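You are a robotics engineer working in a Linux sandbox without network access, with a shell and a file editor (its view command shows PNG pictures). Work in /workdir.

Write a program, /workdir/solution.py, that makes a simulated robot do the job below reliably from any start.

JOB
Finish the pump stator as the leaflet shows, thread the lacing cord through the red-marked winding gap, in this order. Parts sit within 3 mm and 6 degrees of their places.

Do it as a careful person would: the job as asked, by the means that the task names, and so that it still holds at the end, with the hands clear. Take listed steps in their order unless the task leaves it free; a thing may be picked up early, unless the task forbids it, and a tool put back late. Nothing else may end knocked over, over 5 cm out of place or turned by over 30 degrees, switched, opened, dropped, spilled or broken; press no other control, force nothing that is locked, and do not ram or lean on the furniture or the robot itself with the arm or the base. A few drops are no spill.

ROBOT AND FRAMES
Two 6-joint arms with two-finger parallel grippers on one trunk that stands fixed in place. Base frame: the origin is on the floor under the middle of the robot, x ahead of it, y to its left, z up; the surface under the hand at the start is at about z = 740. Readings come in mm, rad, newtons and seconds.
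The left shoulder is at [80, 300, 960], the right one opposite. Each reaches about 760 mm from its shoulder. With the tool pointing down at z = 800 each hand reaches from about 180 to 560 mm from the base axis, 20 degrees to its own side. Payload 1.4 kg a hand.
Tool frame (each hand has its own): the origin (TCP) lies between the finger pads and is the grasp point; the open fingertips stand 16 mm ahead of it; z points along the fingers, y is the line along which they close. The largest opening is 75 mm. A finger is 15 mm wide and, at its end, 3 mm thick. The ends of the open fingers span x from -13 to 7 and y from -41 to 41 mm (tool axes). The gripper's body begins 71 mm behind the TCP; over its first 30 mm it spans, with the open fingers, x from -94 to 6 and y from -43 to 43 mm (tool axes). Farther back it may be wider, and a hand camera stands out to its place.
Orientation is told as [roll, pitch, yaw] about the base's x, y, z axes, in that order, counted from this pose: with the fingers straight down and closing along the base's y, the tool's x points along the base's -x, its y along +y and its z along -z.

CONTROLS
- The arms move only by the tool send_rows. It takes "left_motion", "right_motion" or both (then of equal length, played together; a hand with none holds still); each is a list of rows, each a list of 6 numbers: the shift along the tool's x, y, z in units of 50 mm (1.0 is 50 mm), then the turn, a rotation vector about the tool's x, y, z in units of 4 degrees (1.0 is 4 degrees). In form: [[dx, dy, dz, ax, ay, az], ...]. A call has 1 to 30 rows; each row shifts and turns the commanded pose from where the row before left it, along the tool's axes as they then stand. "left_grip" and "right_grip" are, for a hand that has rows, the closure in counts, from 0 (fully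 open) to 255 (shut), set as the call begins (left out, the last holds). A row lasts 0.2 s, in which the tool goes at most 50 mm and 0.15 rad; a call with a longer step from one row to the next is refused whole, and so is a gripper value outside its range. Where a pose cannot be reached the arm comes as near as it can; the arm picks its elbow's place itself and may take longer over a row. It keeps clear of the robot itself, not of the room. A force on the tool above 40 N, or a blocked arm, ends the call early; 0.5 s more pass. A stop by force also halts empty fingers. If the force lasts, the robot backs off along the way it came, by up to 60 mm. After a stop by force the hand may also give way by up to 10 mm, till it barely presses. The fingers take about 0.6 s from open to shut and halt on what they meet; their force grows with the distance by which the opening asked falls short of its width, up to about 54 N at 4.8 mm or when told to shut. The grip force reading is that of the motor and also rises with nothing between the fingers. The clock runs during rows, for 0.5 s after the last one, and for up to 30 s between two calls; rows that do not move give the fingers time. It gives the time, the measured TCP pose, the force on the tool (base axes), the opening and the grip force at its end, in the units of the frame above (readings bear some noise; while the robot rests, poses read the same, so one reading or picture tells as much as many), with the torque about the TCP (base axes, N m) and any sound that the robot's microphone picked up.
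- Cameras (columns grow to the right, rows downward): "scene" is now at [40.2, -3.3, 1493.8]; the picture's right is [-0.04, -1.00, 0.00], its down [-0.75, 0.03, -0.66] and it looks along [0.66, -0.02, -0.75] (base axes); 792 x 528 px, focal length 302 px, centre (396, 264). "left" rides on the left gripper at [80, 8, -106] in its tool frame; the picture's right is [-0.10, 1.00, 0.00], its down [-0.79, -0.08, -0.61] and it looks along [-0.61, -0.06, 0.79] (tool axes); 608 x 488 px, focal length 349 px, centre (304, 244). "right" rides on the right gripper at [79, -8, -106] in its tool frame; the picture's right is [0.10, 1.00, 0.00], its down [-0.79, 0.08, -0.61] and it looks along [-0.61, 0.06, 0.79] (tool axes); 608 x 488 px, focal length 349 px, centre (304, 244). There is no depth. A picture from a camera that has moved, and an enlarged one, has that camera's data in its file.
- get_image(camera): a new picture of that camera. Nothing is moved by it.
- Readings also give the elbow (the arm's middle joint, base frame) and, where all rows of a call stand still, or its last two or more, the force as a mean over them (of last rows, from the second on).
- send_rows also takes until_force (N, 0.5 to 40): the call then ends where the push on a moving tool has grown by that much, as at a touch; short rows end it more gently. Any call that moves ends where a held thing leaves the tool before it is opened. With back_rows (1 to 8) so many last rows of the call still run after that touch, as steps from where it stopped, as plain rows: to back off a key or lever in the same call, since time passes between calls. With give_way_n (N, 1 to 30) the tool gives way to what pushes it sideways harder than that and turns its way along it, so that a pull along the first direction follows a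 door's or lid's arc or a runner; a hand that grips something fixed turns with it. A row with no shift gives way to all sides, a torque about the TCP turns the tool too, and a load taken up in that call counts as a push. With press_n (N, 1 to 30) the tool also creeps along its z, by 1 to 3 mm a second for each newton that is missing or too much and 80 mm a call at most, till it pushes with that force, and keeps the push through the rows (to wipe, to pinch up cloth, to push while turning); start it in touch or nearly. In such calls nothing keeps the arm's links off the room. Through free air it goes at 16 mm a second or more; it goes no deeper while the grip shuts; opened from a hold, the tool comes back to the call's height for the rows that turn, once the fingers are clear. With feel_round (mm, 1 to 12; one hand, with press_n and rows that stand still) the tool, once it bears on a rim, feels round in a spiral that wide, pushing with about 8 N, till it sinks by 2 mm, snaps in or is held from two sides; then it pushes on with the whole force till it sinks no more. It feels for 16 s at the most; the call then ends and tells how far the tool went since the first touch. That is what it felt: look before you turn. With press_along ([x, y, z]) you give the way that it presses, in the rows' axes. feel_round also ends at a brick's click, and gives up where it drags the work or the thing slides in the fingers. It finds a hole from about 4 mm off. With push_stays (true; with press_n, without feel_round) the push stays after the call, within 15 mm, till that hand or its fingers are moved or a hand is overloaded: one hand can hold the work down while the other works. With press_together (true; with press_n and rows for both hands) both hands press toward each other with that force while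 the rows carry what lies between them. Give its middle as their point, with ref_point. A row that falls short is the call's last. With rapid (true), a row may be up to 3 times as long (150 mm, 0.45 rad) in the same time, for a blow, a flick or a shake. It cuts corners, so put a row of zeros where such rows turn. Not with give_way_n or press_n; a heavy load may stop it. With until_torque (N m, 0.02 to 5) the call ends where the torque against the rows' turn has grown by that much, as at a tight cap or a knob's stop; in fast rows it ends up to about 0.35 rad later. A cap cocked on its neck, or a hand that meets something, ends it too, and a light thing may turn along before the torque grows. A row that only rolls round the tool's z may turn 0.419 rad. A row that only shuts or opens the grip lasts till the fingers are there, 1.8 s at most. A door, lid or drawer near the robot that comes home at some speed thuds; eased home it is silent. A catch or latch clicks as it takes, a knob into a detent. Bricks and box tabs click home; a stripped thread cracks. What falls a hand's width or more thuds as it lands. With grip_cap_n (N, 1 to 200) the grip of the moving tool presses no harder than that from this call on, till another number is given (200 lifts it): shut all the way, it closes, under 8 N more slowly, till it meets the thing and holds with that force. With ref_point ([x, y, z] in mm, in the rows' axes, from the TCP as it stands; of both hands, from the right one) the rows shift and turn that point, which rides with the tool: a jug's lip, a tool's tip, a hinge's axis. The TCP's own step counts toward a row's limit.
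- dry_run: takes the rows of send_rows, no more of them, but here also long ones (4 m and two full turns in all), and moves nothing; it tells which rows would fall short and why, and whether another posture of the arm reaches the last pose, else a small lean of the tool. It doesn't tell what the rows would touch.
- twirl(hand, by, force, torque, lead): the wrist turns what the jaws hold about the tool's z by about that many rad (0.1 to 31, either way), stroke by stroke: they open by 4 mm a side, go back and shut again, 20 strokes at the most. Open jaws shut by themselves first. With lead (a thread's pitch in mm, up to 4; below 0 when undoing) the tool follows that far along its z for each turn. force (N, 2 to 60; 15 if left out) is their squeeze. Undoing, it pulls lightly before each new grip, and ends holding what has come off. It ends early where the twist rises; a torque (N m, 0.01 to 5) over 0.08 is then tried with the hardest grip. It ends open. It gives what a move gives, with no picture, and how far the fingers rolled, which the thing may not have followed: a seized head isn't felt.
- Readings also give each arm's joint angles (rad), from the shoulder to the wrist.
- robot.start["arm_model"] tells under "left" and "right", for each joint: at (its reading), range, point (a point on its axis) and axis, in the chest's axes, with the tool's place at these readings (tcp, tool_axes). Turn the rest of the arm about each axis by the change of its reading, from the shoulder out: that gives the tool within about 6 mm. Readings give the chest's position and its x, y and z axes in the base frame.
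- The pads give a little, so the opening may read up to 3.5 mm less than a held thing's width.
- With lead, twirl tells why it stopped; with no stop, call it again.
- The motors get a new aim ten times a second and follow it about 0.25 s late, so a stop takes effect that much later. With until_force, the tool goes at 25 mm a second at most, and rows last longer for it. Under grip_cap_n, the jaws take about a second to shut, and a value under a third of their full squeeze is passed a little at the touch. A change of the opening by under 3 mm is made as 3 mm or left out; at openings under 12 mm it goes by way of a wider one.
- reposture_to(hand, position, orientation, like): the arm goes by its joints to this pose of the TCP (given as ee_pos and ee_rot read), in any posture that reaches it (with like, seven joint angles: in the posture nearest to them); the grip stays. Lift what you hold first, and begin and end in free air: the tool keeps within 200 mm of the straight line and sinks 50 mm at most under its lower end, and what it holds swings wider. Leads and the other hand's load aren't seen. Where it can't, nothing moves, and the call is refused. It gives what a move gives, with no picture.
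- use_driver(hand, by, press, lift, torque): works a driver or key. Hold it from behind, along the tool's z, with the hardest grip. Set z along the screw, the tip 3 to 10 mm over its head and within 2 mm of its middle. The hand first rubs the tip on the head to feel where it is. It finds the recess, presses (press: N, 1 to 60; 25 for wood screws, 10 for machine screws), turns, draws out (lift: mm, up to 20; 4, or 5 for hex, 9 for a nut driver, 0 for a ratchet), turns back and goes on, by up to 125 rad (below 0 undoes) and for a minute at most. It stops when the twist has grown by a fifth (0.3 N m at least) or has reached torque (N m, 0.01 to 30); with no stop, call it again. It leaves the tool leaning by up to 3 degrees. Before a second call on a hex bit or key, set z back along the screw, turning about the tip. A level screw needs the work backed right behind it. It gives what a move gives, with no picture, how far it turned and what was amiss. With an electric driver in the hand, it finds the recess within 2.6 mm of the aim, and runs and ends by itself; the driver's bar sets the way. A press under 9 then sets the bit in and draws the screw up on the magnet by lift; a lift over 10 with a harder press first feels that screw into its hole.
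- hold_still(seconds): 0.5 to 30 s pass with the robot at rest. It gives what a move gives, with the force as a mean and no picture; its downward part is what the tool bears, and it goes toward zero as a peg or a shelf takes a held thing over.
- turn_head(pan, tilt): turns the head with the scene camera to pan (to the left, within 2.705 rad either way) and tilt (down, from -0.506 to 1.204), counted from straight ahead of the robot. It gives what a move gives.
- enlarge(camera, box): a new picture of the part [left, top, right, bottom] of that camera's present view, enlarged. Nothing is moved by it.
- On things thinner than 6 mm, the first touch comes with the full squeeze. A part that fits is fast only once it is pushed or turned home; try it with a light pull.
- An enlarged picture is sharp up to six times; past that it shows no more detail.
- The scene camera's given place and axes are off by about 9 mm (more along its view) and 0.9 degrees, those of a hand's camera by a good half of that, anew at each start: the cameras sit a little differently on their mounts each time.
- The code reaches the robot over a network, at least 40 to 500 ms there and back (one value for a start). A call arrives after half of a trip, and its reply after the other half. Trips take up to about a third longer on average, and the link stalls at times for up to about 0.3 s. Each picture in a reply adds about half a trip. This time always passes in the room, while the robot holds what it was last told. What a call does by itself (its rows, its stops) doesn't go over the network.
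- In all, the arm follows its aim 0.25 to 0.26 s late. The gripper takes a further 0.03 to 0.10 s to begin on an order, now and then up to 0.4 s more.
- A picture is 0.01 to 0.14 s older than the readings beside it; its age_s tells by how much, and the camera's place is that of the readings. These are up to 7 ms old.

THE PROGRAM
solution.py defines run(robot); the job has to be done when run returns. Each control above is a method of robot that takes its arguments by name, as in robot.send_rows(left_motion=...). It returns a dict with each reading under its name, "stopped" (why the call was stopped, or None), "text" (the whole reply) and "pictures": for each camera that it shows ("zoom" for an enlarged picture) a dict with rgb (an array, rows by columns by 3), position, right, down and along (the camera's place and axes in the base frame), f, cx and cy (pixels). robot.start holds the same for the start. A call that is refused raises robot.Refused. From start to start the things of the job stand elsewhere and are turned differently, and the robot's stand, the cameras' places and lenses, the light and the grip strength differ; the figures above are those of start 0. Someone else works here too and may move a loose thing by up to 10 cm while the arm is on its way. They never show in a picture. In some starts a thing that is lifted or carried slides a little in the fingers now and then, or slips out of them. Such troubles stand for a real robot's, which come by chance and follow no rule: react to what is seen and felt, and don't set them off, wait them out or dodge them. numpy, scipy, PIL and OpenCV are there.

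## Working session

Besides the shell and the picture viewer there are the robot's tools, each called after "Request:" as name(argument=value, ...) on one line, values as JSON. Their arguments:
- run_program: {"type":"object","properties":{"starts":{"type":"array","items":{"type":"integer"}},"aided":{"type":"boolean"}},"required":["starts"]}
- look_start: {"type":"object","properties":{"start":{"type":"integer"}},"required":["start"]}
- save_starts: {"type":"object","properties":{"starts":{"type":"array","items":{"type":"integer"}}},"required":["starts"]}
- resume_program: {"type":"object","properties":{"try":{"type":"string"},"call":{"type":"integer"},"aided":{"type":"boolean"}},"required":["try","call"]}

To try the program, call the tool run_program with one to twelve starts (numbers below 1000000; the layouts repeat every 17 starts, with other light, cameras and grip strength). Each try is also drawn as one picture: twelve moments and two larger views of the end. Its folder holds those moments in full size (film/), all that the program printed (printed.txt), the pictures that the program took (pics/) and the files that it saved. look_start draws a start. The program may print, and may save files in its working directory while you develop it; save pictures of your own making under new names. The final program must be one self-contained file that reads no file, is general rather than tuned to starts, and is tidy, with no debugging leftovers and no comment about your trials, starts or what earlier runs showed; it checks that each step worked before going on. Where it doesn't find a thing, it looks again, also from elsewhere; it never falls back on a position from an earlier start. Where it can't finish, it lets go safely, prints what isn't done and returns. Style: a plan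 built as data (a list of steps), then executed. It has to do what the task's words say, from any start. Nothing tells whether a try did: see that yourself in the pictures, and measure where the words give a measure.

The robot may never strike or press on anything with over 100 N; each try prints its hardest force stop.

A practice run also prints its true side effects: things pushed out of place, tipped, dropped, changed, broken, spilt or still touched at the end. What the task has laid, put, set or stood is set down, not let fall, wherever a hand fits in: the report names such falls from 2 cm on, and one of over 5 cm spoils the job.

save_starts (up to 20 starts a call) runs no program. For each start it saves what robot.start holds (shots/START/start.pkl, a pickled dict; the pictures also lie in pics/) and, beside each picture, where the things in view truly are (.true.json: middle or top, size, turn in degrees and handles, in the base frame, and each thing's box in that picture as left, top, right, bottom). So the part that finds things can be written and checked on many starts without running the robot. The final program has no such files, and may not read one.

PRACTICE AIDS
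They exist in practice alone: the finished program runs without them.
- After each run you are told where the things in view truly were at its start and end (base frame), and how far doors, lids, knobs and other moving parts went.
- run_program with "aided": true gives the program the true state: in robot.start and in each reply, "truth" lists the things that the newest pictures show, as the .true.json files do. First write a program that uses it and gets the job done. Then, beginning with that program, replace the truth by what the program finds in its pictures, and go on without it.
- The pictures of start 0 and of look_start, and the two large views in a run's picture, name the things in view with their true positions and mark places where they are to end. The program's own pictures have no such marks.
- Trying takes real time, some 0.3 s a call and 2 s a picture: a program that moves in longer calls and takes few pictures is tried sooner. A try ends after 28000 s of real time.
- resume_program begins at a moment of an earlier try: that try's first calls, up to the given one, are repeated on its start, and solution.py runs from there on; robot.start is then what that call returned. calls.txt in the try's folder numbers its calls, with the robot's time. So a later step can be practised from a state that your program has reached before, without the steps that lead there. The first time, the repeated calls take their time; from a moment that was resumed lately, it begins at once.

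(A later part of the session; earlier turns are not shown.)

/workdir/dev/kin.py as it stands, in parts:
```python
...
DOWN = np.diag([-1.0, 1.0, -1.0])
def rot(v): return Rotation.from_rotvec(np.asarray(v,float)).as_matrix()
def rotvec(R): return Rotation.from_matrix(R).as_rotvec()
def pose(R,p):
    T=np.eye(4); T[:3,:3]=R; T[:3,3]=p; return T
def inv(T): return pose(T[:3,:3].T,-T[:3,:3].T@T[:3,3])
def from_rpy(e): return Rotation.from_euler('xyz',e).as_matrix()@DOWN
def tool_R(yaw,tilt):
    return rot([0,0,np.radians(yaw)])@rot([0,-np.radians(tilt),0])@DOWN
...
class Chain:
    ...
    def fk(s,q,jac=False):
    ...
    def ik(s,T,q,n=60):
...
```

```bash
cd /workdir; d=$(ls -d runs/* | tail -1); echo $d; cat $d/printed.txt; ls $d/pics | wc -l
```

```text
runs/004_start7
/workdir/runs/004_start7 True
[0, 0, 0, 0, 0, 0] 1 0.9 [397.7, 300.3, 883.4] [-0.005, 0.0, 0.001] [-0.003, 0.471, 0.0, 1.627, 1.045, 1.566, -0.002] [-0.8, 0.1, 0.2] [] 1.19
time: 0.9
left_ee_pos: [397.7, 300.3, 883.4]
left_ee_rot: [-0.005, 0.0, 0.001]
left_wrist_force: [-0.8, 0.1, 0.2]
left_mean force: [0.08, -0.02, -0.03]
left_torque: [0.01, -0.03, -0.01]
left_opening: 75.0
left_grip_force: 0.0
left_joint angles: [-0.003, 0.471, 0.0, 1.627, 1.045, 1.566, -0.002]
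left_elbow: [200.0, 300.1, 1194.9]
right_ee_pos: [394.0, -303.4, 883.1]
right_ee_rot: [-0.012, 0.017, -0.002]
right_wrist_force: [0.3, 0.3, 0.3]
right_mean force: [0.14, 0.23, 0.14]
right_torque: [-0.02, 0.0, 0.03]
right_opening: 75.0
right_grip_force: 0.0
right_joint angles: [-0.003, 0.475, 0.0, 1.627, 1.058, 1.583, -0.002]
right_elbow: [200.9, -300.2, 1195.1]
left joints allow a turn about the tool's z of: [2.094, -2.094]
chest position: [-0.0, 0.0, 959.9]
chest axes: [[1.0, 0.0, 0.0], [0.0, 1.0, 0.0], [0.0, 0.0, 1.0]]
head pan, tilt: [0.255, 0.949]
dict_keys(['stopped', 'text', 'time', 'left_ee_pos', 'left_ee_rot', 'left_wrist_force', 'left_mean force', 'left_torque', 'left_opening', 'left_grip_force', 'left_joint angles', 'left_elbow', 'right_ee_pos', 'right_ee_rot', 'right_wrist_force', 'right_mean force', 'right_torque', 'right_opening', 'right_grip_force', 'right_joint angles', 'right_elbow', "left joints allow a turn about the tool's z of", 'chest position', 'chest axes', 'head pan, tilt', 'pictures'])
[0, 0, 0, 0, 0, 0] 1 2.0 [397.7, 300.3, 883.4] [-0.005, 0.0, 0.001] [-0.003, 0.471, 0.0, 1.627, 1.045, 1.566, -0.002] [-0.2, -0.4, -0.3] [] 1.27
[0, 0, 0, 0, 0, 0] 1 3.0 [397.7, 300.3, 883.4] [-0.005, 0.0, 0.001] [-0.003, 0.471, 0.0, 1.627, 1.045, 1.566, -0.002] [0.9, -0.2, -1.0] [] 1.13
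[0, 0, -0.5, 0, 0, 0] 2 4.2 [396.7, 300.5, 931.7] [-0.005, 0.007, 0.0] [-0.003, 0.436, 0.0, 1.484, 1.227, 1.566, -0.002] [-2.4, -0.5, -1.6] [] 1.58
[0, 0, 0, 0, 0, 0] 1 5.2 [397.1, 300.6, 931.7] [-0.005, 0.005, 0.002] [-0.003, 0.436, 0.0, 1.484, 1.225, 1.566, -0.003] [0.2, 0.2, -0.8] [] 1.19
[0, 0, 0, 0, 0, 0] 1 6.3 [397.1, 300.6, 931.7] [-0.005, 0.005, 0.002] [-0.003, 0.436, 0.0, 1.484, 1.225, 1.566, -0.003] [0.0, 0.8, -1.0] [] 1.98
[0, 0, -0.04, 0, 0, 0] 1 7.3 [396.7, 301.1, 933.1] [-0.005, 0.007, 0.002] [-0.005, 0.436, 0.0, 1.478, 1.234, 1.566, -0.002] [-5.1, -0.7, -1.0] [] 1.39
[0, 0, -0.04, 0, 0, 0] 1 8.3 [396.2, 301.2, 935.1] [-0.005, 0.004, 0.003] [-0.005, 0.431, 0.0, 1.478, 1.237, 1.566, -0.003] [4.9, -0.2, 0.6] [] 1.01
[0, 0, -0.04, 0, 0, 0] 1 9.4 [396.4, 300.3, 938.3] [-0.005, 0.005, 0.002] [-0.003, 0.433, 0.0, 1.464, 1.251, 1.566, -0.002] [-0.8, -0.1, -1.0] [] 1.02
[0, 0, -0.04, 0, 0, 0] 1 10.5 [397.5, 300.5, 940.6] [-0.005, 0.004, 0.002] [-0.003, 0.433, 0.0, 1.454, 1.258, 1.566, -0.002] [-1.9, 0.4, -0.5] [] 1.01
[0, 0, -0.04, 0, 0, 0] 1 11.5 [398.2, 300.1, 943.4] [-0.005, 0.0, 0.002] [-0.003, 0.431, 0.0, 1.443, 1.267, 1.566, -0.002] [-0.4, -0.5, -0.8] [] 1.13
[0, 0, -0.04, 0, 0, 0] 1 12.5 [396.9, 300.1, 944.2] [-0.005, 0.005, 0.002] [-0.003, 0.431, 0.0, 1.442, 1.274, 1.566, -0.002] [-1.8, 0.3, -1.6] [] 0.91
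[0, 0, -0.04, 0, 0, 0] 1 13.6 [397.7, 301.1, 947.0] [-0.005, 0.002, 0.004] [-0.005, 0.431, 0.0, 1.429, 1.283, 1.566, -0.002] [5.6, 0.5, 0.8] [] 1.02
[0, 0, -0.04, 0, 0, 0] 1 14.6 [398.1, 300.1, 948.7] [-0.005, 0.002, 0.002] [-0.002, 0.431, 0.0, 1.422, 1.29, 1.566, -0.002] [-0.8, -0.3, 0.0] [] 1.08
[0, 0, 0.04, 0, 0, 0] 1 15.6 [398.3, 299.9, 948.7] [-0.005, 0.0, 0.002] [-0.002, 0.431, 0.0, 1.424, 1.286, 1.566, 0.0] [2.8, 0.9, 0.9] [] 1.25
[0, 0, 0.04, 0, 0, 0] 1 16.6 [397.4, 300.5, 945.2] [-0.005, 0.003, 0.002] [-0.003, 0.431, 0.0, 1.436, 1.276, 1.566, -0.002] [0.9, -0.2, 0.9] [] 1.4
[0, 0, 0.04, 0, 0, 0] 1 17.7 [397.5, 300.1, 943.5] [-0.005, 0.003, 0.002] [-0.002, 0.431, 0.0, 1.443, 1.271, 1.566, 0.0] [1.3, 0.4, 1.0] [] 1.3
[0, 0, 0.04, 0, 0, 0] 1 18.7 [397.6, 299.7, 941.9] [-0.005, 0.003, 0.002] [-0.002, 0.431, 0.0, 1.449, 1.264, 1.566, 0.0] [0.2, -0.3, 0.3] [] 1.11
[0, 0, 0.04, 0, 0, 0] 1 20.0 [398.3, 299.8, 939.9] [-0.005, 0.0, 0.002] [-0.002, 0.433, 0.0, 1.456, 1.253, 1.566, 0.0] [-3.5, -0.4, 0.3] [] 1.23
[0, 0, 0.04, 0, 0, 0] 1 21.0 [398.0, 299.8, 938.5] [-0.005, 0.0, 0.002] [-0.002, 0.433, 0.0, 1.463, 1.246, 1.566, 0.0] [0.6, 1.2, 0.1] [] 1.23
[0, 0, 0.04, 0, 0, 0] 1 22.0 [397.2, 300.0, 936.2] [-0.005, 0.002, 0.002] [-0.003, 0.431, 0.0, 1.471, 1.241, 1.566, 0.0] [1.0, -0.3, 0.5] [] 1.38
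[0, 0, 0.04, 0, 0, 0] 1 23.1 [397.8, 300.0, 935.7] [-0.005, 0.0, 0.002] [-0.003, 0.433, 0.0, 1.473, 1.236, 1.566, 0.0] [0.7, -0.5, 0.7] [] 1.19
[0, 0, 0.04, 0, 0, 0] 1 24.1 [397.9, 300.4, 933.5] [-0.005, -0.002, 0.003] [-0.003, 0.431, 0.0, 1.482, 1.225, 1.566, -0.002] [5.7, 0.0, 1.4] [] 1.15
[0, 0, 0.04, 0, 0, 0] 1 25.1 [397.2, 300.1, 930.5] [-0.005, 0.0, 0.002] [-0.003, 0.433, 0.0, 1.494, 1.215, 1.566, 0.0] [0.6, -0.1, 0.9] [] 1.32
[0, 0, 0.04, 0, 0, 0] 1 26.2 [397.1, 300.1, 928.6] [-0.005, 0.0, 0.002] [-0.003, 0.433, 0.0, 1.501, 1.208, 1.566, 0.0] [1.4, 0.9, 0.7] [] 1.24
[0, 0, 0.04, 0, 0, 0] 1 27.2 [397.1, 300.4, 926.5] [-0.005, -0.002, 0.002] [-0.003, 0.433, 0.0, 1.51, 1.197, 1.566, -0.002] [0.9, -1.1, 1.0] [] 1.23
[0, 0.04, 0, 0, 0, 0] 1 28.4 [396.7, 302.5, 926.4] [-0.005, -0.002, 0.002] [-0.009, 0.433, 0.0, 1.51, 1.199, 1.566, -0.009] [2.4, 0.2, 0.4] [] 1.13
[0, 0.04, 0, 0, 0, 0] 1 29.4 [397.2, 304.5, 926.1] [-0.005, -0.002, 0.002] [-0.014, 0.433, 0.0, 1.51, 1.197, 1.566, -0.012] [-1.6, -0.1, -1.7] [] 1.06
[0, 0.04, 0, 0, 0, 0] 1 30.5 [397.4, 305.8, 926.2] [-0.005, -0.002, 0.002] [-0.017, 0.433, 0.0, 1.51, 1.196, 1.566, -0.016] [-1.5, -0.7, -0.2] [] 1.06
[0, 0.04, 0, 0, 0, 0] 1 31.5 [397.2, 308.1, 925.7] [-0.005, -0.002, 0.002] [-0.023, 0.433, 0.0, 1.51, 1.196, 1.566, -0.021] [-1.4, -0.5, 0.0] [] 1.02
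[0, 0.04, 0, 0, 0, 0] 1 32.6 [397.1, 310.1, 926.1] [-0.005, -0.002, 0.002] [-0.03, 0.433, 0.0, 1.51, 1.196, 1.566, -0.028] [-0.5, 1.1, -0.1] [] 1.59
[0, 0.04, 0, 0, 0, 0] 1 33.6 [397.4, 311.5, 925.8] [-0.005, -0.002, 0.002] [-0.033, 0.435, 0.0, 1.51, 1.196, 1.566, -0.031] [-1.2, 0.6, 0.7] [] 1.27
[0, -0.04, 0, 0, 0, 0] 1 34.7 [397.5, 310.5, 925.7] [-0.005, -0.002, 0.0] [-0.03, 0.435, 0.0, 1.51, 1.196, 1.566, -0.03] [-1.5, 0.0, -0.1] [] 1.22
[0, -0.04, 0, 0, 0, 0] 1 35.7 [397.4, 309.5, 925.7] [-0.005, -0.002, 0.0] [-0.028, 0.435, 0.0, 1.51, 1.196, 1.566, -0.026] [-1.7, -0.2, 0.9] [] 1.21
[0, -0.04, 0, 0, 0, 0] 1 36.7 [397.5, 307.3, 925.9] [-0.005, -0.002, 0.0] [-0.021, 0.435, 0.0, 1.51, 1.196, 1.566, -0.021] [0.6, 0.6, 0.3] [] 1.05
[0, -0.04, 0, 0, 0, 0] 1 37.7 [397.3, 304.6, 925.9] [-0.005, -0.002, 0.0] [-0.016, 0.435, 0.0, 1.51, 1.197, 1.566, -0.014] [-2.6, -0.4, -0.8] [] 1.42
[0, -0.04, 0, 0, 0, 0] 1 38.8 [397.6, 303.0, 926.2] [-0.005, -0.002, 0.0] [-0.01, 0.435, 0.0, 1.506, 1.199, 1.566, -0.009] [-1.5, 0.3, -0.1] [] 1.31
[0, -0.04, 0, 0, 0, 0] 1 39.8 [398.0, 301.0, 926.1] [-0.005, -0.002, 0.0] [-0.005, 0.436, 0.0, 1.506, 1.197, 1.566, -0.005] [0.9, 0.6, -0.4] [] 1.17
[0, -0.04, 0, 0, 0, 0] 1 40.9 [398.0, 298.8, 925.8] [-0.005, -0.002, 0.0] [0.002, 0.436, 0.0, 1.506, 1.197, 1.566, 0.002] [0.0, 0.4, 0.1] [] 1.33
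[0, -0.04, 0, 0, 0, 0] 1 41.9 [398.3, 296.8, 925.3] [-0.005, 0.0, 0.0] [0.005, 0.44, 0.0, 1.504, 1.197, 1.566, 0.005] [-4.6, 1.1, -0.7] [] 1.26
[0, -0.04, 0, 0, 0, 0] 1 42.9 [398.3, 295.5, 925.0] [-0.005, 0.0, 0.0] [0.009, 0.44, 0.0, 1.504, 1.197, 1.566, 0.009] [-3.8, -0.6, -0.1] [] 1.43
[0, -0.04, 0, 0, 0, 0] 1 44.0 [398.1, 293.9, 925.1] [-0.005, 0.0, 0.0] [0.014, 0.44, 0.0, 1.504, 1.197, 1.566, 0.014] [-0.9, -0.2, -0.7] [] 1.32
{'stopped': None, 'text': 'left hand would fall short: row 3, 4 (row 3: joint 4 at its end (1 is at the shoulder); short by 49.0 mm and 0.0 rad; no clear posture reaches the last pose from here; it does with the tool turned by [0.367, -0.367, 0.0] rad about the base axes)', 'left hand would fall short': 'row 3, 4 (row 3: joint 4 at its end (1 is at the shoulder); short by 49.0 mm and 0.0 rad; no clear posture reaches the last pose from here; it does with the tool turned by [0.367, -0.367, 0.0] rad about the base axes)', 'pictures': {}}
6
```

```bash
cd /workdir; cat > dev/xl.py <<'EOF'
"""exploration helpers"""
import pickle,time,numpy as np
from kin import *
class X:
    def __init__(s,robot):
        s.r=robot; s.st=dict(robot.start); s.pics=[]
        m=robot.start.get('arm_model') or pickle.load(open('/workdir/shots/0/start.pkl','rb'))['arm_model']
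        s.ch={h:Chain(m[h],np.array([0,0,960.])) for h in('left','right')}
        s.cmd={h:s.T(h) for h in s.ch}
    def T(s,h): return pose(from_rpy(s.st[h+'_ee_rot']),s.st[h+'_ee_pos'])
    def q(s,h): return np.array(s.st[h+'_joint angles'])[J]
    def rows(s,h,Ts):
        out=[];c=s.cmd[h]
        for T in Ts:
            D=inv(c)@T; out.append([*(D[:3,3]/50),*(rotvec(D[:3,:3])/np.radians(4))]); c=T
        return out
    def send(s,h,Ts,**k):
        for i in range(0,len(Ts),30):
            part=Ts[i:i+30]
            r=s.r.send_rows(**{h+'_motion':s.rows(h,part)},**k); s.st.update(r); s.cmd[h]=part[-1]
            if r['stopped']:
                print('STOP',r['stopped']); s.cmd[h]=s.T(h); return r
        return r
    def joint_to(s,h,T,step=30,**k):
        ch=s.ch[h]; q0,_=ch.ik(s.cmd[h],s.q(h)); q1,e=ch.ik(T,q0,150)
        if e>1: print('unreachable',h,T[:3,3],e); return None
        n=2
        while True:
            Ts=[ch.fk(q0+(q1-q0)*(i/n)) for i in range(n+1)]
            if all(np.linalg.norm(a[:3,3]-b[:3,3])<step and np.linalg.norm(rotvec(a[:3,:3].T@b[:3,:3]))<0.12 for a,b in zip(Ts,Ts[1:])): break
            n+=1
        return s.send(h,Ts[1:],**k)
    def line_to(s,h,T,step=20,**k):
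        A=s.cmd[h]; w=rotvec(A[:3,:3].T@T[:3,:3]); d=T[:3,3]-A[:3,3]
        n=int(max(np.linalg.norm(d)/step,np.linalg.norm(w)/0.1))+1
        return s.send(h,[pose(A[:3,:3]@rot(w*i/n),A[:3,3]+d*i/n) for i in range(1,n+1)],**k)
    def grip(s,h,c,**k):
        r=s.r.send_rows(**{h+'_motion':[[0]*6],h+'_grip':c},**k); s.st.update(r); return r
    def keep(s,p,cam,tag):
        d=dict(p); d.update(cam=cam,tag=tag,state={k:v for k,v in s.st.items() if k not in('pictures','text','arm_model')})
        s.pics.append(d); return d
    def pic(s,cam,tag=''):
        r=s.r.get_image(camera=cam); s.st.update({k:v for k,v in r.items() if k=='truth'}); return s.keep(r['pictures'][cam],cam,tag)
    def zoom(s,cam,box,tag=''):
        r=s.r.enlarge(camera=cam,box=[float(b) for b in box]); return s.keep(r['pictures']['zoom'],cam,tag)
    def zoom_at(s,base,P,z,tag=''):
        u=proj(base,P); H,W=base['rgb'].shape[:2]; w,h=W/z,H/z
        x=np.clip(u[0]-w/2,0,W-w); y=np.clip(u[1]-h/2,0,H-h)
        return s.zoom(base['cam'],[x,y,x+w,y+h],tag)
    def save(s): pickle.dump(s.pics,open('pics.pkl','wb'))
def proj(p,P):
    d=np.asarray(P,float)-p['position']; z=d@p['along']
    return np.stack([p['cx']+p['f']*(d@p['right'])/z,p['cy']+p['f']*(d@p['down'])/z],-1)
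CAM={'left':np.array([80,8,-106.]),'right':np.array([79,-8,-106.])}
def cam_pose(h,c,yaw,tilt):
    R=tool_R(yaw,tilt); return pose(R,np.array(c,float)-R@CAM[h])
EOF
cat > dev/e2.py <<'EOF'
from xl import *
def run(robot):
    x=X(robot); S=np.array([500,150,0.])
    x.joint_to('left',pose(tool_R(0,0),[400,300,1000]))
    def view(h,c,yaw,tilt,tag,zs):
        T=cam_pose(h,c,yaw,tilt); print(tag,T[:3,3].round())
        if x.joint_to(h,T) is None: return
        x.send(h,[x.cmd[h]]*2)
        b=x.pic(h,tag)
        for P,z in zs: x.zoom_at(b,P,z,tag)
    view('left',S+[-110,20,1050],-10,0,'top',[(S+[0,0,850],2),(S+[45,0,840],4)])
    view('left',S+[-130,0,1000],0,15,'mid',[(S+[0,0,850],1.7),(S+[45,0,840],4),(S+[45,0,840],6),(S+[25,-38,840],5),(S+[25,38,840],5)])
    view('left',S+[-70,0,1040],0,0,'top2',[(S+[0,0,850],1.7),(S+[45,0,840],4),(S+[-45,0,840],4)])
    x.joint_to('left',pose(tool_R(0,0),[400,300,1000]))
    view('left',[340,330,850],0,35,'rack',[([446,321,790],3),([446,321,800],6)])
    x.joint_to('left',pose(tool_R(0,0),[400,300,1000]))
    view('right',S+[-190,-190,900],45,45,'gap',[(S+[0,0,830],2),(S+[-46,-46,843],6)])
    x.joint_to('right',pose(tool_R(0,0),[400,-200,950]))
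    view('right',[320,-120,860],0,20,'sep',[([425,-100,766],4),([425,-10,750],3)])
    view('right',[320,-280,860],0,25,'slv',[([425,-280,780],3)])
    robot.turn_head(pan=0.3,tilt=0.95)
    b=x.pic('scene','s'); x.zoom_at(b,S+[0,0,840],6,'s')
    x.save()
EOF
cat > solution.py <<'EOF'
import sys
sys.path.insert(0,'/workdir/dev')
from e2 import run
EOF
```

```text
(no output)
```

Request:
run_program(starts=[7])

```text
start 7: the program ran to its end; ended at 40 s after 34 calls; force stops 0; side effects: none; picture: runs/005_start7/film.png
truly, at the start (base frame, mm): slot wedge middle [446.0, 465.0, 779.0], turned -90.0 degrees; slot wedge middle [446.0, 429.0, 779.0], turned -90.0 degrees; slot wedge middle [446.0, 393.0, 779.0], turned -90.0 degrees; slot wedge middle [446.0, 357.0, 779.0], turned -90.0 degrees; slot wedge middle [446.0, 321.0, 779.0], turned -90.0 degrees; slot wedge middle [446.0, 285.0, 779.0], turned -90.0 degrees; phase separator middle [425.0, -100.0, 766.0], turned -90.0 degrees; phase separator middle [425.0, -148.0, 766.0], turned -90.0 degrees; phase separator middle [425.0, -196.0, 766.0], turned -90.0 degrees; red lead sleeve middle [425.0, -282.0, 782.0], turned -90.0 degrees; yellow lead sleeve middle [425.0, -319.0, 782.0], turned -90.0 degrees; blue lead sleeve middle [425.0, -245.0, 782.0], turned -90.0 degrees; lacing cord middle [400.0, 45.0, 773.0]; red-marked winding gap top [454.0, 104.0, 843.0], turned -45.0 degrees; lacing bodkin middle [419.0, -19.0, 755.0], turned -89.0 degrees; pump stator leaflet middle [764.0, 241.0, 873.0], turned -82.0 degrees
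truly, at the end (base frame, mm): slot wedge middle [446.0, 465.0, 779.0], turned -90.0 degrees; slot wedge middle [446.0, 429.0, 779.0], turned -90.0 degrees; slot wedge middle [446.0, 393.0, 779.0], turned -90.0 degrees; slot wedge middle [446.0, 357.0, 779.0], turned -90.0 degrees; slot wedge middle [446.0, 321.0, 779.0], turned -90.0 degrees; slot wedge middle [446.0, 285.0, 779.0], turned -90.0 degrees; phase separator middle [425.0, -100.0, 766.0], turned -90.0 degrees; phase separator middle [425.0, -148.0, 766.0], turned -90.0 degrees; phase separator middle [425.0, -196.0, 766.0], turned -90.0 degrees; red lead sleeve middle [425.0, -282.0, 783.0], turned -89.0 degrees; yellow lead sleeve middle [425.0, -319.0, 782.0], turned -90.0 degrees; blue lead sleeve middle [425.0, -245.0, 783.0], turned -94.0 degrees; lacing cord middle [400.0, 45.0, 773.0]; red-marked winding gap top [454.0, 104.0, 843.0], turned -45.0 degrees; lacing bodkin middle [419.0, -19.0, 755.0], turned -89.0 degrees; pump stator leaflet middle [764.0, 241.0, 873.0], turned -82.0 degrees
top [467. 148. 944.]
unreachable left [467.39543482 148.22968376 944.        ] 29.968157082149965
mid [475. 142. 918.]
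top2 [510. 142. 934.]
unreachable left [510. 142. 934.] 79.47103266386733
rack [466. 322. 809.]
gap [397.  58. 881.]
sep [ 430. -112.  787.]
slv [ 436. -272.  797.]
```

```bash
cd /workdir; cat > dev/sheet.py <<'EOF'
import sys,pickle,cv2,numpy as np
def sheet(ims,out,cols=2,labels=None,scale=1):
    H=max(i.shape[0] for i in ims); W=max(i.shape[1] for i in ims)
    rows=(len(ims)+cols-1)//cols; m=np.zeros((rows*H,cols*W,3),np.uint8)
    for k,i in enumerate(ims):
        i=np.ascontiguousarray(i).copy()
        if labels: cv2.putText(i,str(labels[k]),(4,18),0,0.6,(255,255,0),2)
        m[k//cols*H:k//cols*H+i.shape[0],k%cols*W:k%cols*W+i.shape[1]]=i
    if scale!=1: m=cv2.resize(m,None,fx=scale,fy=scale,interpolation=cv2.INTER_AREA)
    cv2.imwrite(out,m[:,:,::-1])
if __name__=='__main__':
    P=pickle.load(open(sys.argv[1]+'/pics.pkl','rb'))
    if len(sys.argv)==2:
        for i,p in enumerate(P): print(i,p['cam'],p['tag'],p['rgb'].shape,p['f'])
    else:
        idx=[int(a) for a in sys.argv[2].split(',')]
        sheet([P[i]['rgb'] if P[i]['cam']=='scene' else P[i]['rgb'][::-1,::-1] for i in idx],'/tmp/s.png',int(sys.argv[3]) if len(sys.argv)>3 else 2,idx,float(sys.argv[4]) if len(sys.argv)>4 else 1)
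EOF
python3 dev/sheet.py runs/005_start7; python3 dev/sheet.py runs/005_start7 0,1,2,3,4,5 3
```

```text
0 left mid (488, 608, 3) 349.4
1 left mid (488, 608, 3) 594.0
2 left mid (488, 608, 3) 1397.5
3 left mid (488, 608, 3) 2094.8
4 left mid (488, 608, 3) 1746.9
5 left mid (488, 608, 3) 1746.9
6 left rack (488, 608, 3) 349.4
7 left rack (488, 608, 3) 1047.9
8 left rack (488, 608, 3) 2096.9
9 right gap (488, 608, 3) 349.4
10 right gap (488, 608, 3) 698.7
11 right gap (488, 608, 3) 2096.9
12 right sep (488, 608, 3) 349.4
13 right sep (488, 608, 3) 1397.5
14 right sep (488, 608, 3) 1047.9
15 right slv (488, 608, 3) 349.4
16 right slv (488, 608, 3) 1047.9
17 scene s (528, 792, 3) 301.9
18 scene s (528, 792, 3) 1811.4
```

View /tmp/s.png

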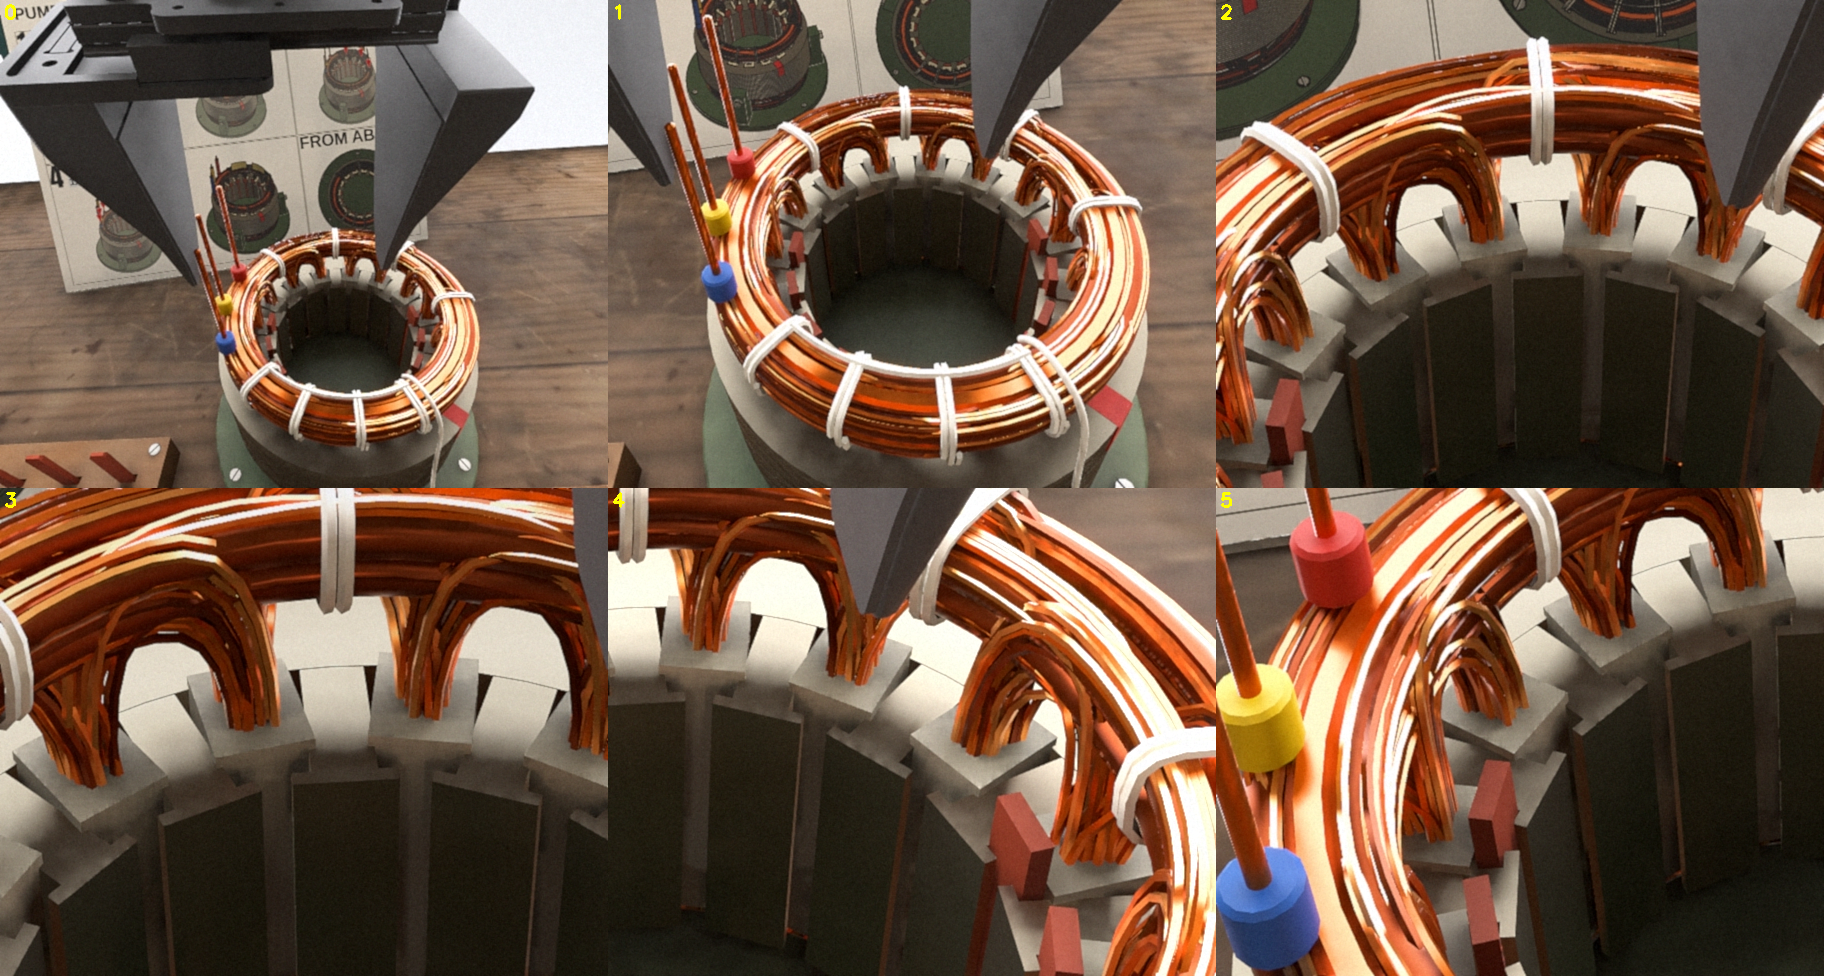

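```bash
cd /workdir; python3 dev/sheet.py runs/005_start7 7,8,10,11,13,14,15,16,9 3
```

```text
(no output)
```

View /tmp/s.png

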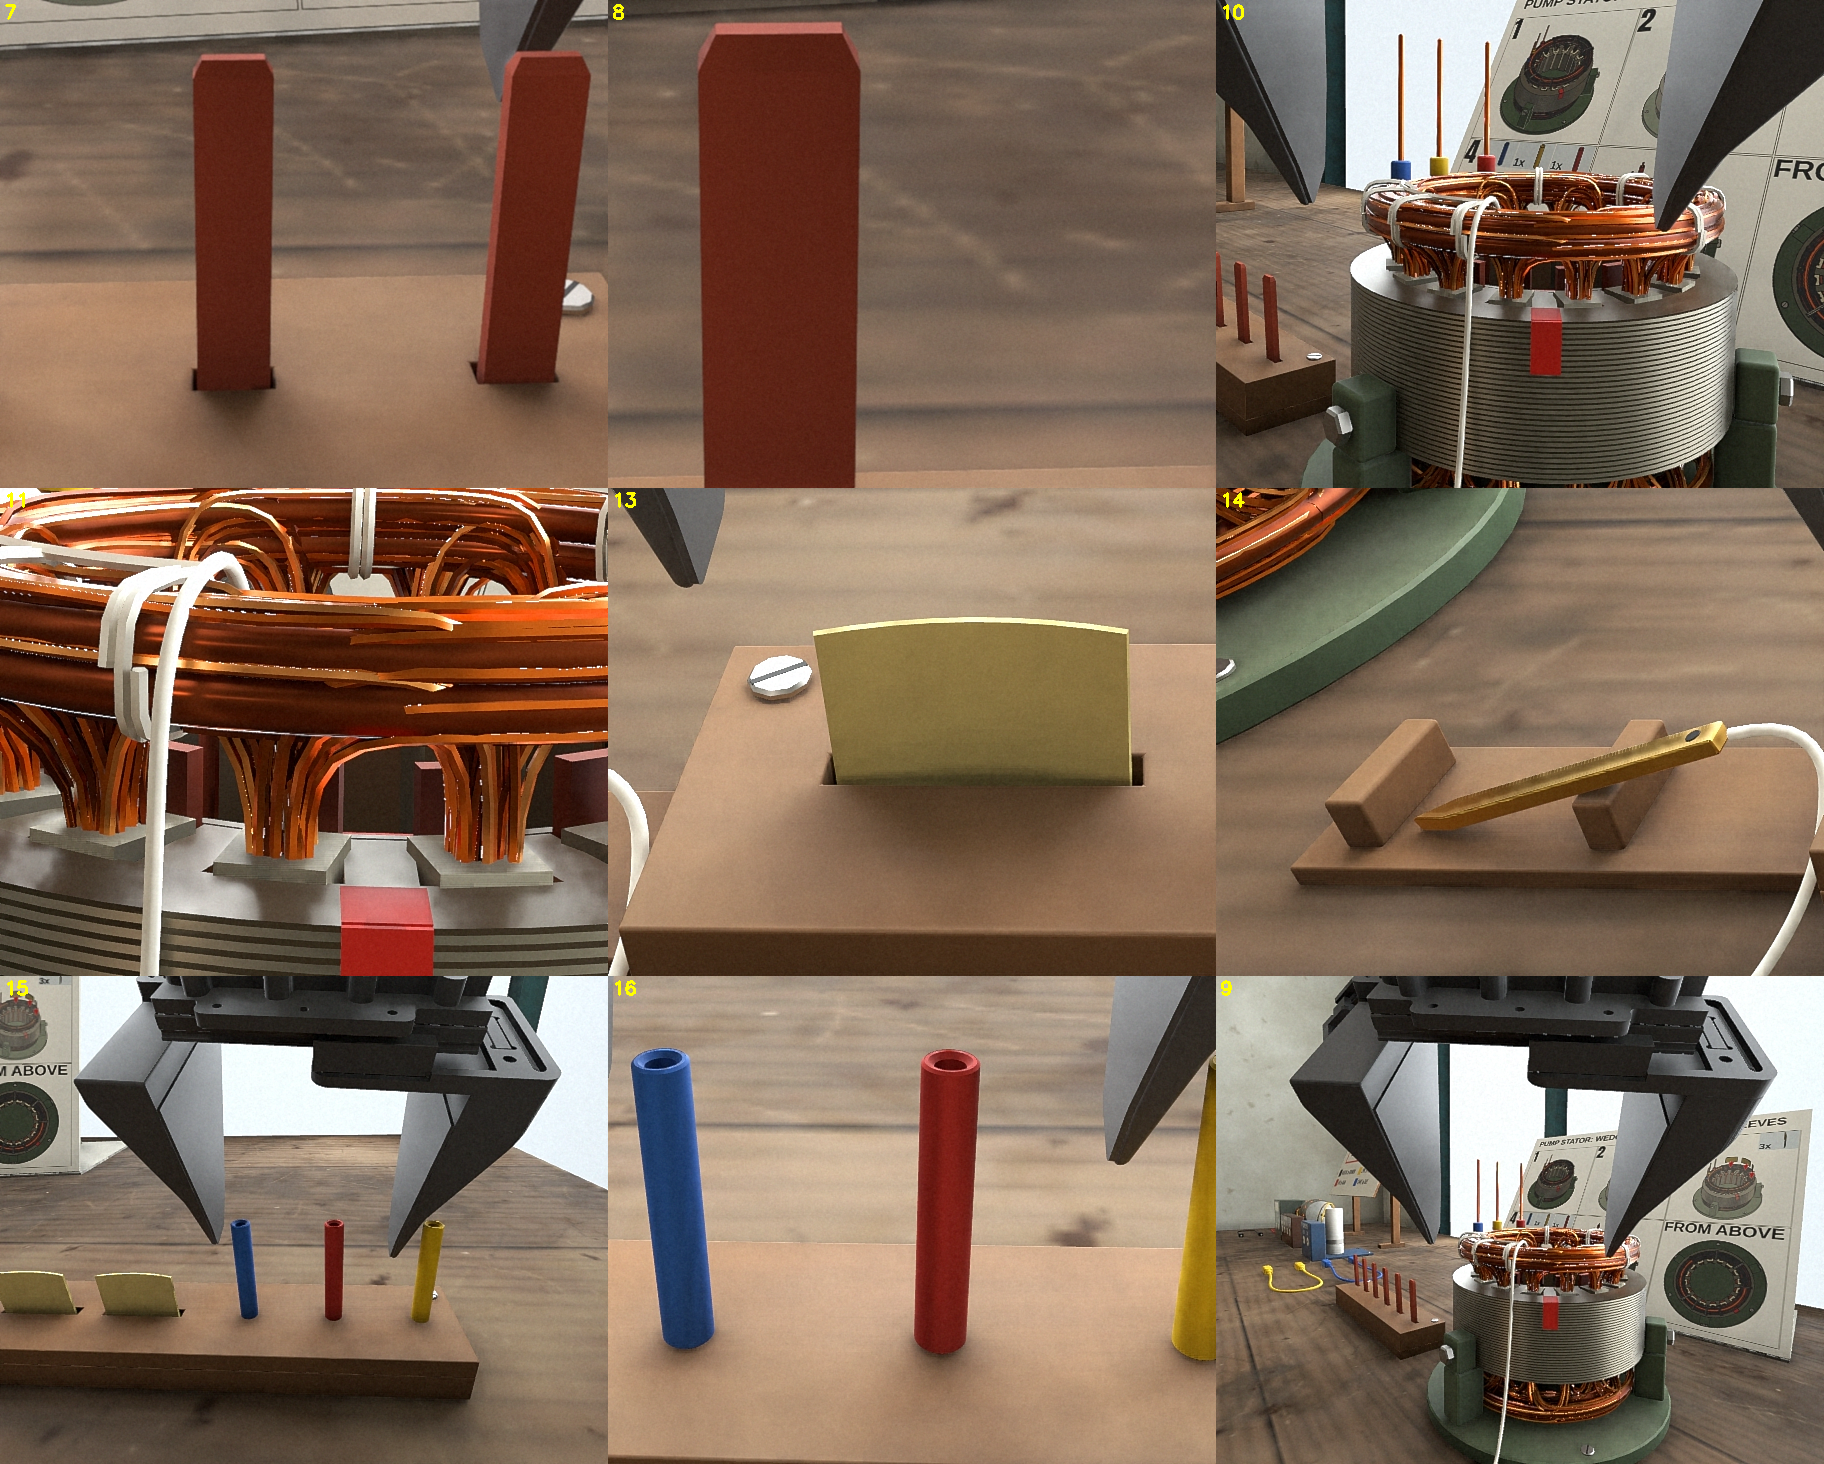

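```bash
cd /workdir/dev; cat > reach.py <<'EOF'
import numpy as np
from kin import *
L1,L2=264.0,252.2
def aik(h,T):
    """analytic; returns (extension margin mm, joint margin rad, q)"""
    sg=1 if h=='left' else -1
    R,p=T[:3,:3],T[:3,3]
    W=p-R@np.array([43.5,0,166.7])-np.array([60,300*sg,960])
    az=np.arctan2(W[1],W[0]); Rl=rot([0,0,-az])@R
    z=Rl[:,2]
    pit=np.arctan2(z[0],-z[2])  # forward tilt of link5
    side=np.arcsin(np.clip(z[1],-1,1))
    r=np.hypot(W[0],W[1])-20-73.8*np.sin(pit); zz=W[2]+73.8*np.cos(pit)
    d=np.hypot(r,zz); ext=L1+L2-d
    B=(rot([0,-pit,0])@rot([side,0,0])@DOWN).T@Rl
    roll=np.arctan2(B[1,0],B[0,0])
    c=np.clip((d*d-L1*L1-L2*L2)/(2*L1*L2),-1,1); el=np.arccos(c)
    a1=np.arctan2(r,zz)-np.arctan2(L2*np.sin(el),L1+L2*np.cos(el))
    fore=a1+el
    q4=el+0.240; q5=np.pi-pit-fore-0.240
    return ext,np.array([az,a1,q4,q5,side,roll])
def ok(h,T,m=4):
    e,q=aik(h,T)
    return e>m and abs(q[3])<1.5 and abs(q[4])<1.5 and abs(q[5])<2.03 and q[1]<2.0 and q[2]<3.0
def rng(h,ps,yaw):
    g=[t for t in range(-60,100,2) if all(ok(h,pose(tool_R(yaw,t),p)) for p in ps)]
    return f'{g[0]}..{g[-1]}' if g else '-'
if __name__=='__main__':
    print(aik('left',pose(tool_R(0,0),[398.9,302.2,882.6])))
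    for S in [(600,50),(600,0),(600,-50),(550,100),(550,-50),(500,150)]:
        print('=====',S)
        for k in range(6):
            p=[(S[0]-54,S[1]+135+36*k,z) for z in(802,830)]
            print('rack',k,'L',{y:rng('left',p,y) for y in(0,-90,90)},'R',{y:rng('right',p,y) for y in(0,-90,90)})
        for f in(-56.25,-33.75,-11.25,11.25,33.75,56.25):
            p=[(S[0]+44*np.cos(np.radians(f)),S[1]+44*np.sin(np.radians(f)),z) for z in(865,897)]
            print('slot',f,'L',{y:rng('left',p,f+y) for y in(0,-90,90)},'R',{y:rng('right',p,f+y) for y in(0,-90,90)})
EOF
python3 reach.py
```

```text
(np.float64(118.78339634079299), array([0.00575307, 0.47451166, 1.62469221, 1.04238879, 0.        ,
       0.00575307]))
===== (600, 50)
rack 0 L {0: '6..82', -90: '-6..78', 90: '-60..22'} R {0: '72..98', -90: '-', 90: '72..98'}
rack 1 L {0: '4..80', -90: '-18..70', 90: '-60..30'} R {0: '-', -90: '-', 90: '-'}
rack 2 L {0: '4..80', -90: '-30..62', 90: '-58..40'} R {0: '-', -90: '-', 90: '-'}
rack 3 L {0: '4..80', -90: '-42..52', 90: '-46..48'} R {0: '-', -90: '-', 90: '-'}
rack 4 L {0: '4..80', -90: '-52..42', 90: '-34..58'} R {0: '-', -90: '-', 90: '-'}
rack 5 L {0: '4..80', -90: '-60..34', 90: '-22..66'} R {0: '-', -90: '-', 90: '-'}
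slot -56.25 L {0: '46..98', -90: '-', 90: '74..98'} R {0: '-', -90: '-', 90: '44..98'}
slot -33.75 L {0: '44..98', -90: '-', 90: '-'} R {0: '-', -90: '-', 90: '52..98'}
slot -11.25 L {0: '44..98', -90: '-', 90: '-'} R {0: '66..98', -90: '-', 90: '72..98'}
slot 11.25 L {0: '48..98', -90: '66..98', 90: '-'} R {0: '56..98', -90: '-', 90: '-'}
slot 33.75 L {0: '60..98', -90: '44..98', 90: '-'} R {0: '54..98', -90: '-', 90: '-'}
slot 56.25 L {0: '-', -90: '36..98', 90: '-'} R {0: '58..98', -90: '-', 90: '-'}
===== (600, 0)
rack 0 L {0: '10..84', -90: '6..84', 90: '-60..12'} R {0: '54..98', -90: '-', 90: '60..98'}
rack 1 L {0: '8..82', -90: '-2..82', 90: '-60..20'} R {0: '66..98', -90: '-', 90: '68..98'}
rack 2 L {0: '6..82', -90: '-14..74', 90: '-60..28'} R {0: '-', -90: '-', 90: '82..88'}
rack 3 L {0: '4..80', -90: '-26..64', 90: '-60..36'} R {0: '-', -90: '-', 90: '-'}
rack 4 L {0: '4..80', -90: '-36..56', 90: '-50..44'} R {0: '-', -90: '-', 90: '-'}
rack 5 L {0: '4..80', -90: '-48..46', 90: '-38..54'} R {0: '-', -90: '-', 90: '-'}
slot -56.25 L {0: '50..98', -90: '-', 90: '-'} R {0: '-', -90: '-', 90: '40..98'}
slot -33.75 L {0: '48..98', -90: '-', 90: '-'} R {0: '74..98', -90: '-', 90: '48..98'}
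slot -11.25 L {0: '50..98', -90: '-', 90: '-'} R {0: '56..98', -90: '-', 90: '68..98'}
slot 11.25 L {0: '56..98', -90: '68..98', 90: '-'} R {0: '50..98', -90: '-', 90: '-'}
slot 33.75 L {0: '74..98', -90: '48..98', 90: '-'} R {0: '48..98', -90: '-', 90: '-'}
slot 56.25 L {0: '-', -90: '40..98', 90: '-'} R {0: '50..98', -90: '-', 90: '-'}
===== (600, -50)
rack 0 L {0: '14..88', -90: '18..90', 90: '-60..2'} R {0: '42..98', -90: '-', 90: '50..98'}
rack 1 L {0: '10..84', -90: '10..86', 90: '-60..10'} R {0: '50..98', -90: '-', 90: '58..98'}
rack 2 L {0: '8..84', -90: '2..84', 90: '-60..18'} R {0: '60..98', -90: '-', 90: '64..98'}
rack 3 L {0: '6..82', -90: '-8..76', 90: '-60..24'} R {0: '76..94', -90: '-', 90: '74..96'}
rack 4 L {0: '4..80', -90: '-20..68', 90: '-60..32'} R {0: '-', -90: '-', 90: '-'}
rack 5 L {0: '4..80', -90: '-32..60', 90: '-54..42'} R {0: '-', -90: '-', 90: '-'}
slot -56.25 L {0: '58..98', -90: '-', 90: '-'} R {0: '-', -90: '-', 90: '36..98'}
slot -33.75 L {0: '54..98', -90: '-', 90: '-'} R {0: '60..98', -90: '-', 90: '44..98'}
slot -11.25 L {0: '56..98', -90: '-', 90: '-'} R {0: '48..98', -90: '-', 90: '66..98'}
slot 11.25 L {0: '66..98', -90: '72..98', 90: '-'} R {0: '44..98', -90: '-', 90: '-'}
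slot 33.75 L {0: '-', -90: '52..98', 90: '-'} R {0: '44..98', -90: '-', 90: '-'}
slot 56.25 L {0: '-', -90: '44..98', 90: '-'} R {0: '46..98', -90: '74..98', 90: '-'}
===== (550, 100)
rack 0 L {0: '-8..76', -90: '-44..68', 90: '-60..44'} R {0: '-', -90: '-', 90: '66..98'}
rack 1 L {0: '-8..74', -90: '-52..62', 90: '-60..50'} R {0: '-', -90: '-', 90: '-'}
rack 2 L {0: '-8..74', -90: '-60..54', 90: '-58..58'} R {0: '-', -90: '-', 90: '-'}
rack 3 L {0: '-8..76', -90: '-60..48', 90: '-50..64'} R {0: '-', -90: '-', 90: '-'}
rack 4 L {0: '-8..76', -90: '-60..42', 90: '-40..72'} R {0: '-', -90: '-', 90: '-'}
rack 5 L {0: '-6..78', -90: '-60..34', 90: '-30..78'} R {0: '-', -90: '-', 90: '-'}
slot -56.25 L {0: '30..96', -90: '-54..-22', 90: '42..96'} R {0: '-', -90: '-', 90: '40..98'}
slot -33.75 L {0: '28..94', -90: '-', 90: '-'} R {0: '-', -90: '-', 90: '46..98'}
slot -11.25 L {0: '28..94', -90: '-', 90: '-'} R {0: '66..98', -90: '-', 90: '62..98'}
slot 11.25 L {0: '30..96', -90: '42..94', 90: '-56..-24'} R {0: '56..98', -90: '-', 90: '-'}
slot 33.75 L {0: '32..96', -90: '28..96', 90: '-'} R {0: '52..98', -90: '-', 90: '-'}
slot 56.25 L {0: '56..80', -90: '20..92', 90: '-'} R {0: '54..98', -90: '-', 90: '-'}
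===== (550, -50)
rack 0 L {0: '2..84', -90: '-6..90', 90: '-60..12'} R {0: '30..96', -90: '-', 90: '34..96'}
rack 1 L {0: '-2..80', -90: '-14..86', 90: '-60..20'} R {0: '40..98', -90: '-', 90: '40..98'}
rack 2 L {0: '-4..78', -90: '-24..84', 90: '-60..28'} R {0: '50..98', -90: '-', 90: '48..98'}
rack 3 L {0: '-6..78', -90: '-32..76', 90: '-60..36'} R {0: '62..98', -90: '-', 90: '56..98'}
rack 4 L {0: '-8..76', -90: '-42..70', 90: '-60..42'} R {0: '82..88', -90: '-', 90: '64..98'}
rack 5 L {0: '-8..76', -90: '-52..62', 90: '-60..50'} R {0: '-', -90: '-', 90: '78..92'}
slot -56.25 L {0: '46..98', -90: '-', 90: '-'} R {0: '-', -90: '-', 90: '24..92'}
slot -33.75 L {0: '44..98', -90: '-', 90: '-'} R {0: '42..96', -90: '-', 90: '32..96'}
slot -11.25 L {0: '46..98', -90: '88..90', 90: '-'} R {0: '36..98', -90: '-', 90: '46..98'}
slot 11.25 L {0: '54..98', -90: '56..98', 90: '-'} R {0: '32..98', -90: '-', 90: '-'}
slot 33.75 L {0: '78..98', -90: '40..98', 90: '-'} R {0: '32..96', -90: '-', 90: '-'}
slot 56.25 L {0: '-', -90: '34..98', 90: '-'} R {0: '34..98', -90: '58..96', 90: '-60..-44'}
===== (500, 150)
rack 0 L {0: '-18..70', -90: '-60..56', 90: '-60..50'} R {0: '-', -90: '-', 90: '66..98'}
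rack 1 L {0: '-18..70', -90: '-60..50', 90: '-60..58'} R {0: '-', -90: '-', 90: '-'}
rack 2 L {0: '-16..72', -90: '-60..42', 90: '-56..66'} R {0: '-', -90: '-', 90: '-'}
rack 3 L {0: '-16..72', -90: '-60..34', 90: '-48..72'} R {0: '-', -90: '-', 90: '-'}
rack 4 L {0: '-14..74', -90: '-60..26', 90: '-40..80'} R {0: '-', -90: '-', 90: '-'}
rack 5 L {0: '-12..76', -90: '-60..18', 90: '-32..84'} R {0: '-', -90: '-', 90: '-'}
slot -56.25 L {0: '12..90', -90: '-52..-16', 90: '12..92'} R {0: '-', -90: '-', 90: '40..98'}
slot -33.75 L {0: '14..88', -90: '-60..-4', 90: '20..74'} R {0: '-', -90: '-', 90: '44..98'}
slot -11.25 L {0: '14..88', -90: '-', 90: '-'} R {0: '72..98', -90: '-', 90: '56..98'}
slot 11.25 L {0: '12..90', -90: '14..92', 90: '-60..2'} R {0: '56..98', -90: '-', 90: '82..96'}
slot 33.75 L {0: '10..92', -90: '10..90', 90: '-'} R {0: '52..98', -90: '-', 90: '-'}
slot 56.25 L {0: '0..84', -90: '6..86', 90: '-'} R {0: '52..98', -90: '-', 90: '-'}
```

```bash
cd /workdir; cat > dev/e3.py <<'EOF'
from xl import *
def run(robot):
    x=X(robot); S=np.array([600,50,0.])
    def view(h,c,yaw,tilt,tag,zs):
        T=cam_pose(h,c,yaw,tilt); print(tag,T[:3,3].round())
        if x.joint_to(h,T) is None: return
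        x.send(h,[x.cmd[h]]*2)
        b=x.pic(h,tag)
        for P,z in zs: x.zoom_at(b,P,z,tag)
    x.joint_to('left',pose(tool_R(0,0),[380,200,880]))
    x.grip('left',255)
    x.joint_to('right',pose(tool_R(45,25),[380,-250,950]))
    view('right',[360,-200,930],90,53,'side',[([350,200,940],2),([380,200,890],6),([300,200,990],5)])
    b=x.pic('left','closed'); x.zoom_at(b,[380,200,880],4,'closed')
    x.joint_to('left',pose(tool_R(-90,0),[360,200,880]))
    b=x.pic('right','back'); x.zoom_at(b,[360,200,940],2,'back')
    x.joint_to('left',pose(tool_R(90,0),[360,200,880]))
    b=x.pic('right','front'); x.zoom_at(b,[360,200,940],2,'front'); x.zoom_at(b,[360,200,890],6,'front')
    x.grip('left',200)
    x.zoom_at(b,[360,200,890],6,'front')
    b=x.pic('left','200'); x.zoom_at(b,[360,200,880],4,'200')
    print(x.st['left_opening'])
    x.save()
EOF
sed -i 's/e2/e3/' solution.py
```

```text
(no output)
```

Request:
run_program(starts=[0])

```text
start 0: the program ran to its end; ended at 23 s after 22 calls; force stops 0; side effects: none; picture: runs/006_start0/film.png
truly, at the start (base frame, mm): slot wedge middle [546.0, 365.0, 779.0], turned -90.0 degrees; slot wedge middle [546.0, 329.0, 779.0], turned -90.0 degrees; slot wedge middle [546.0, 293.0, 779.0], turned -90.0 degrees; slot wedge middle [546.0, 257.0, 779.0], turned -90.0 degrees; slot wedge middle [546.0, 221.0, 779.0], turned -90.0 degrees; slot wedge middle [546.0, 185.0, 779.0], turned -90.0 degrees; phase separator middle [525.0, -200.0, 766.0], turned -90.0 degrees; phase separator middle [525.0, -248.0, 766.0], turned -90.0 degrees; phase separator middle [525.0, -296.0, 766.0], turned -90.0 degrees; blue lead sleeve middle [525.0, -345.0, 782.0], turned -90.0 degrees; lacing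 cord middle [500.0, -54.0, 772.0]; red-marked winding gap top [554.0, 4.0, 843.0], turned -45.0 degrees; lacing bodkin middle [517.0, -105.0, 755.0], turned -91.0 degrees; yellow patch lead middle [500.0, 549.0, 743.0]; blue patch lead middle [600.0, 549.0, 743.0]; blue plug middle [626.0, 660.0, 746.0], turned 0.0 degrees
truly, at the end (base frame, mm): slot wedge middle [546.0, 365.0, 779.0], turned -90.0 degrees; slot wedge middle [546.0, 329.0, 779.0], turned -90.0 degrees; slot wedge middle [546.0, 293.0, 779.0], turned -90.0 degrees; slot wedge middle [546.0, 257.0, 779.0], turned -90.0 degrees; slot wedge middle [546.0, 221.0, 779.0], turned -90.0 degrees; slot wedge middle [546.0, 185.0, 779.0], turned -90.0 degrees; lacing cord middle [500.0, -54.0, 772.0]; red-marked winding gap top [554.0, 4.0, 843.0], turned -45.0 degrees; yellow patch lead middle [500.0, 549.0, 743.0]; blue patch lead middle [600.0, 549.0, 743.0]
side [352. -68. 929.]
16.0
```

```bash
cd /workdir; python3 dev/sheet.py runs/006_start0 1,2,3,7,9,10,4,5,12 3
```

```text
(no output)
```

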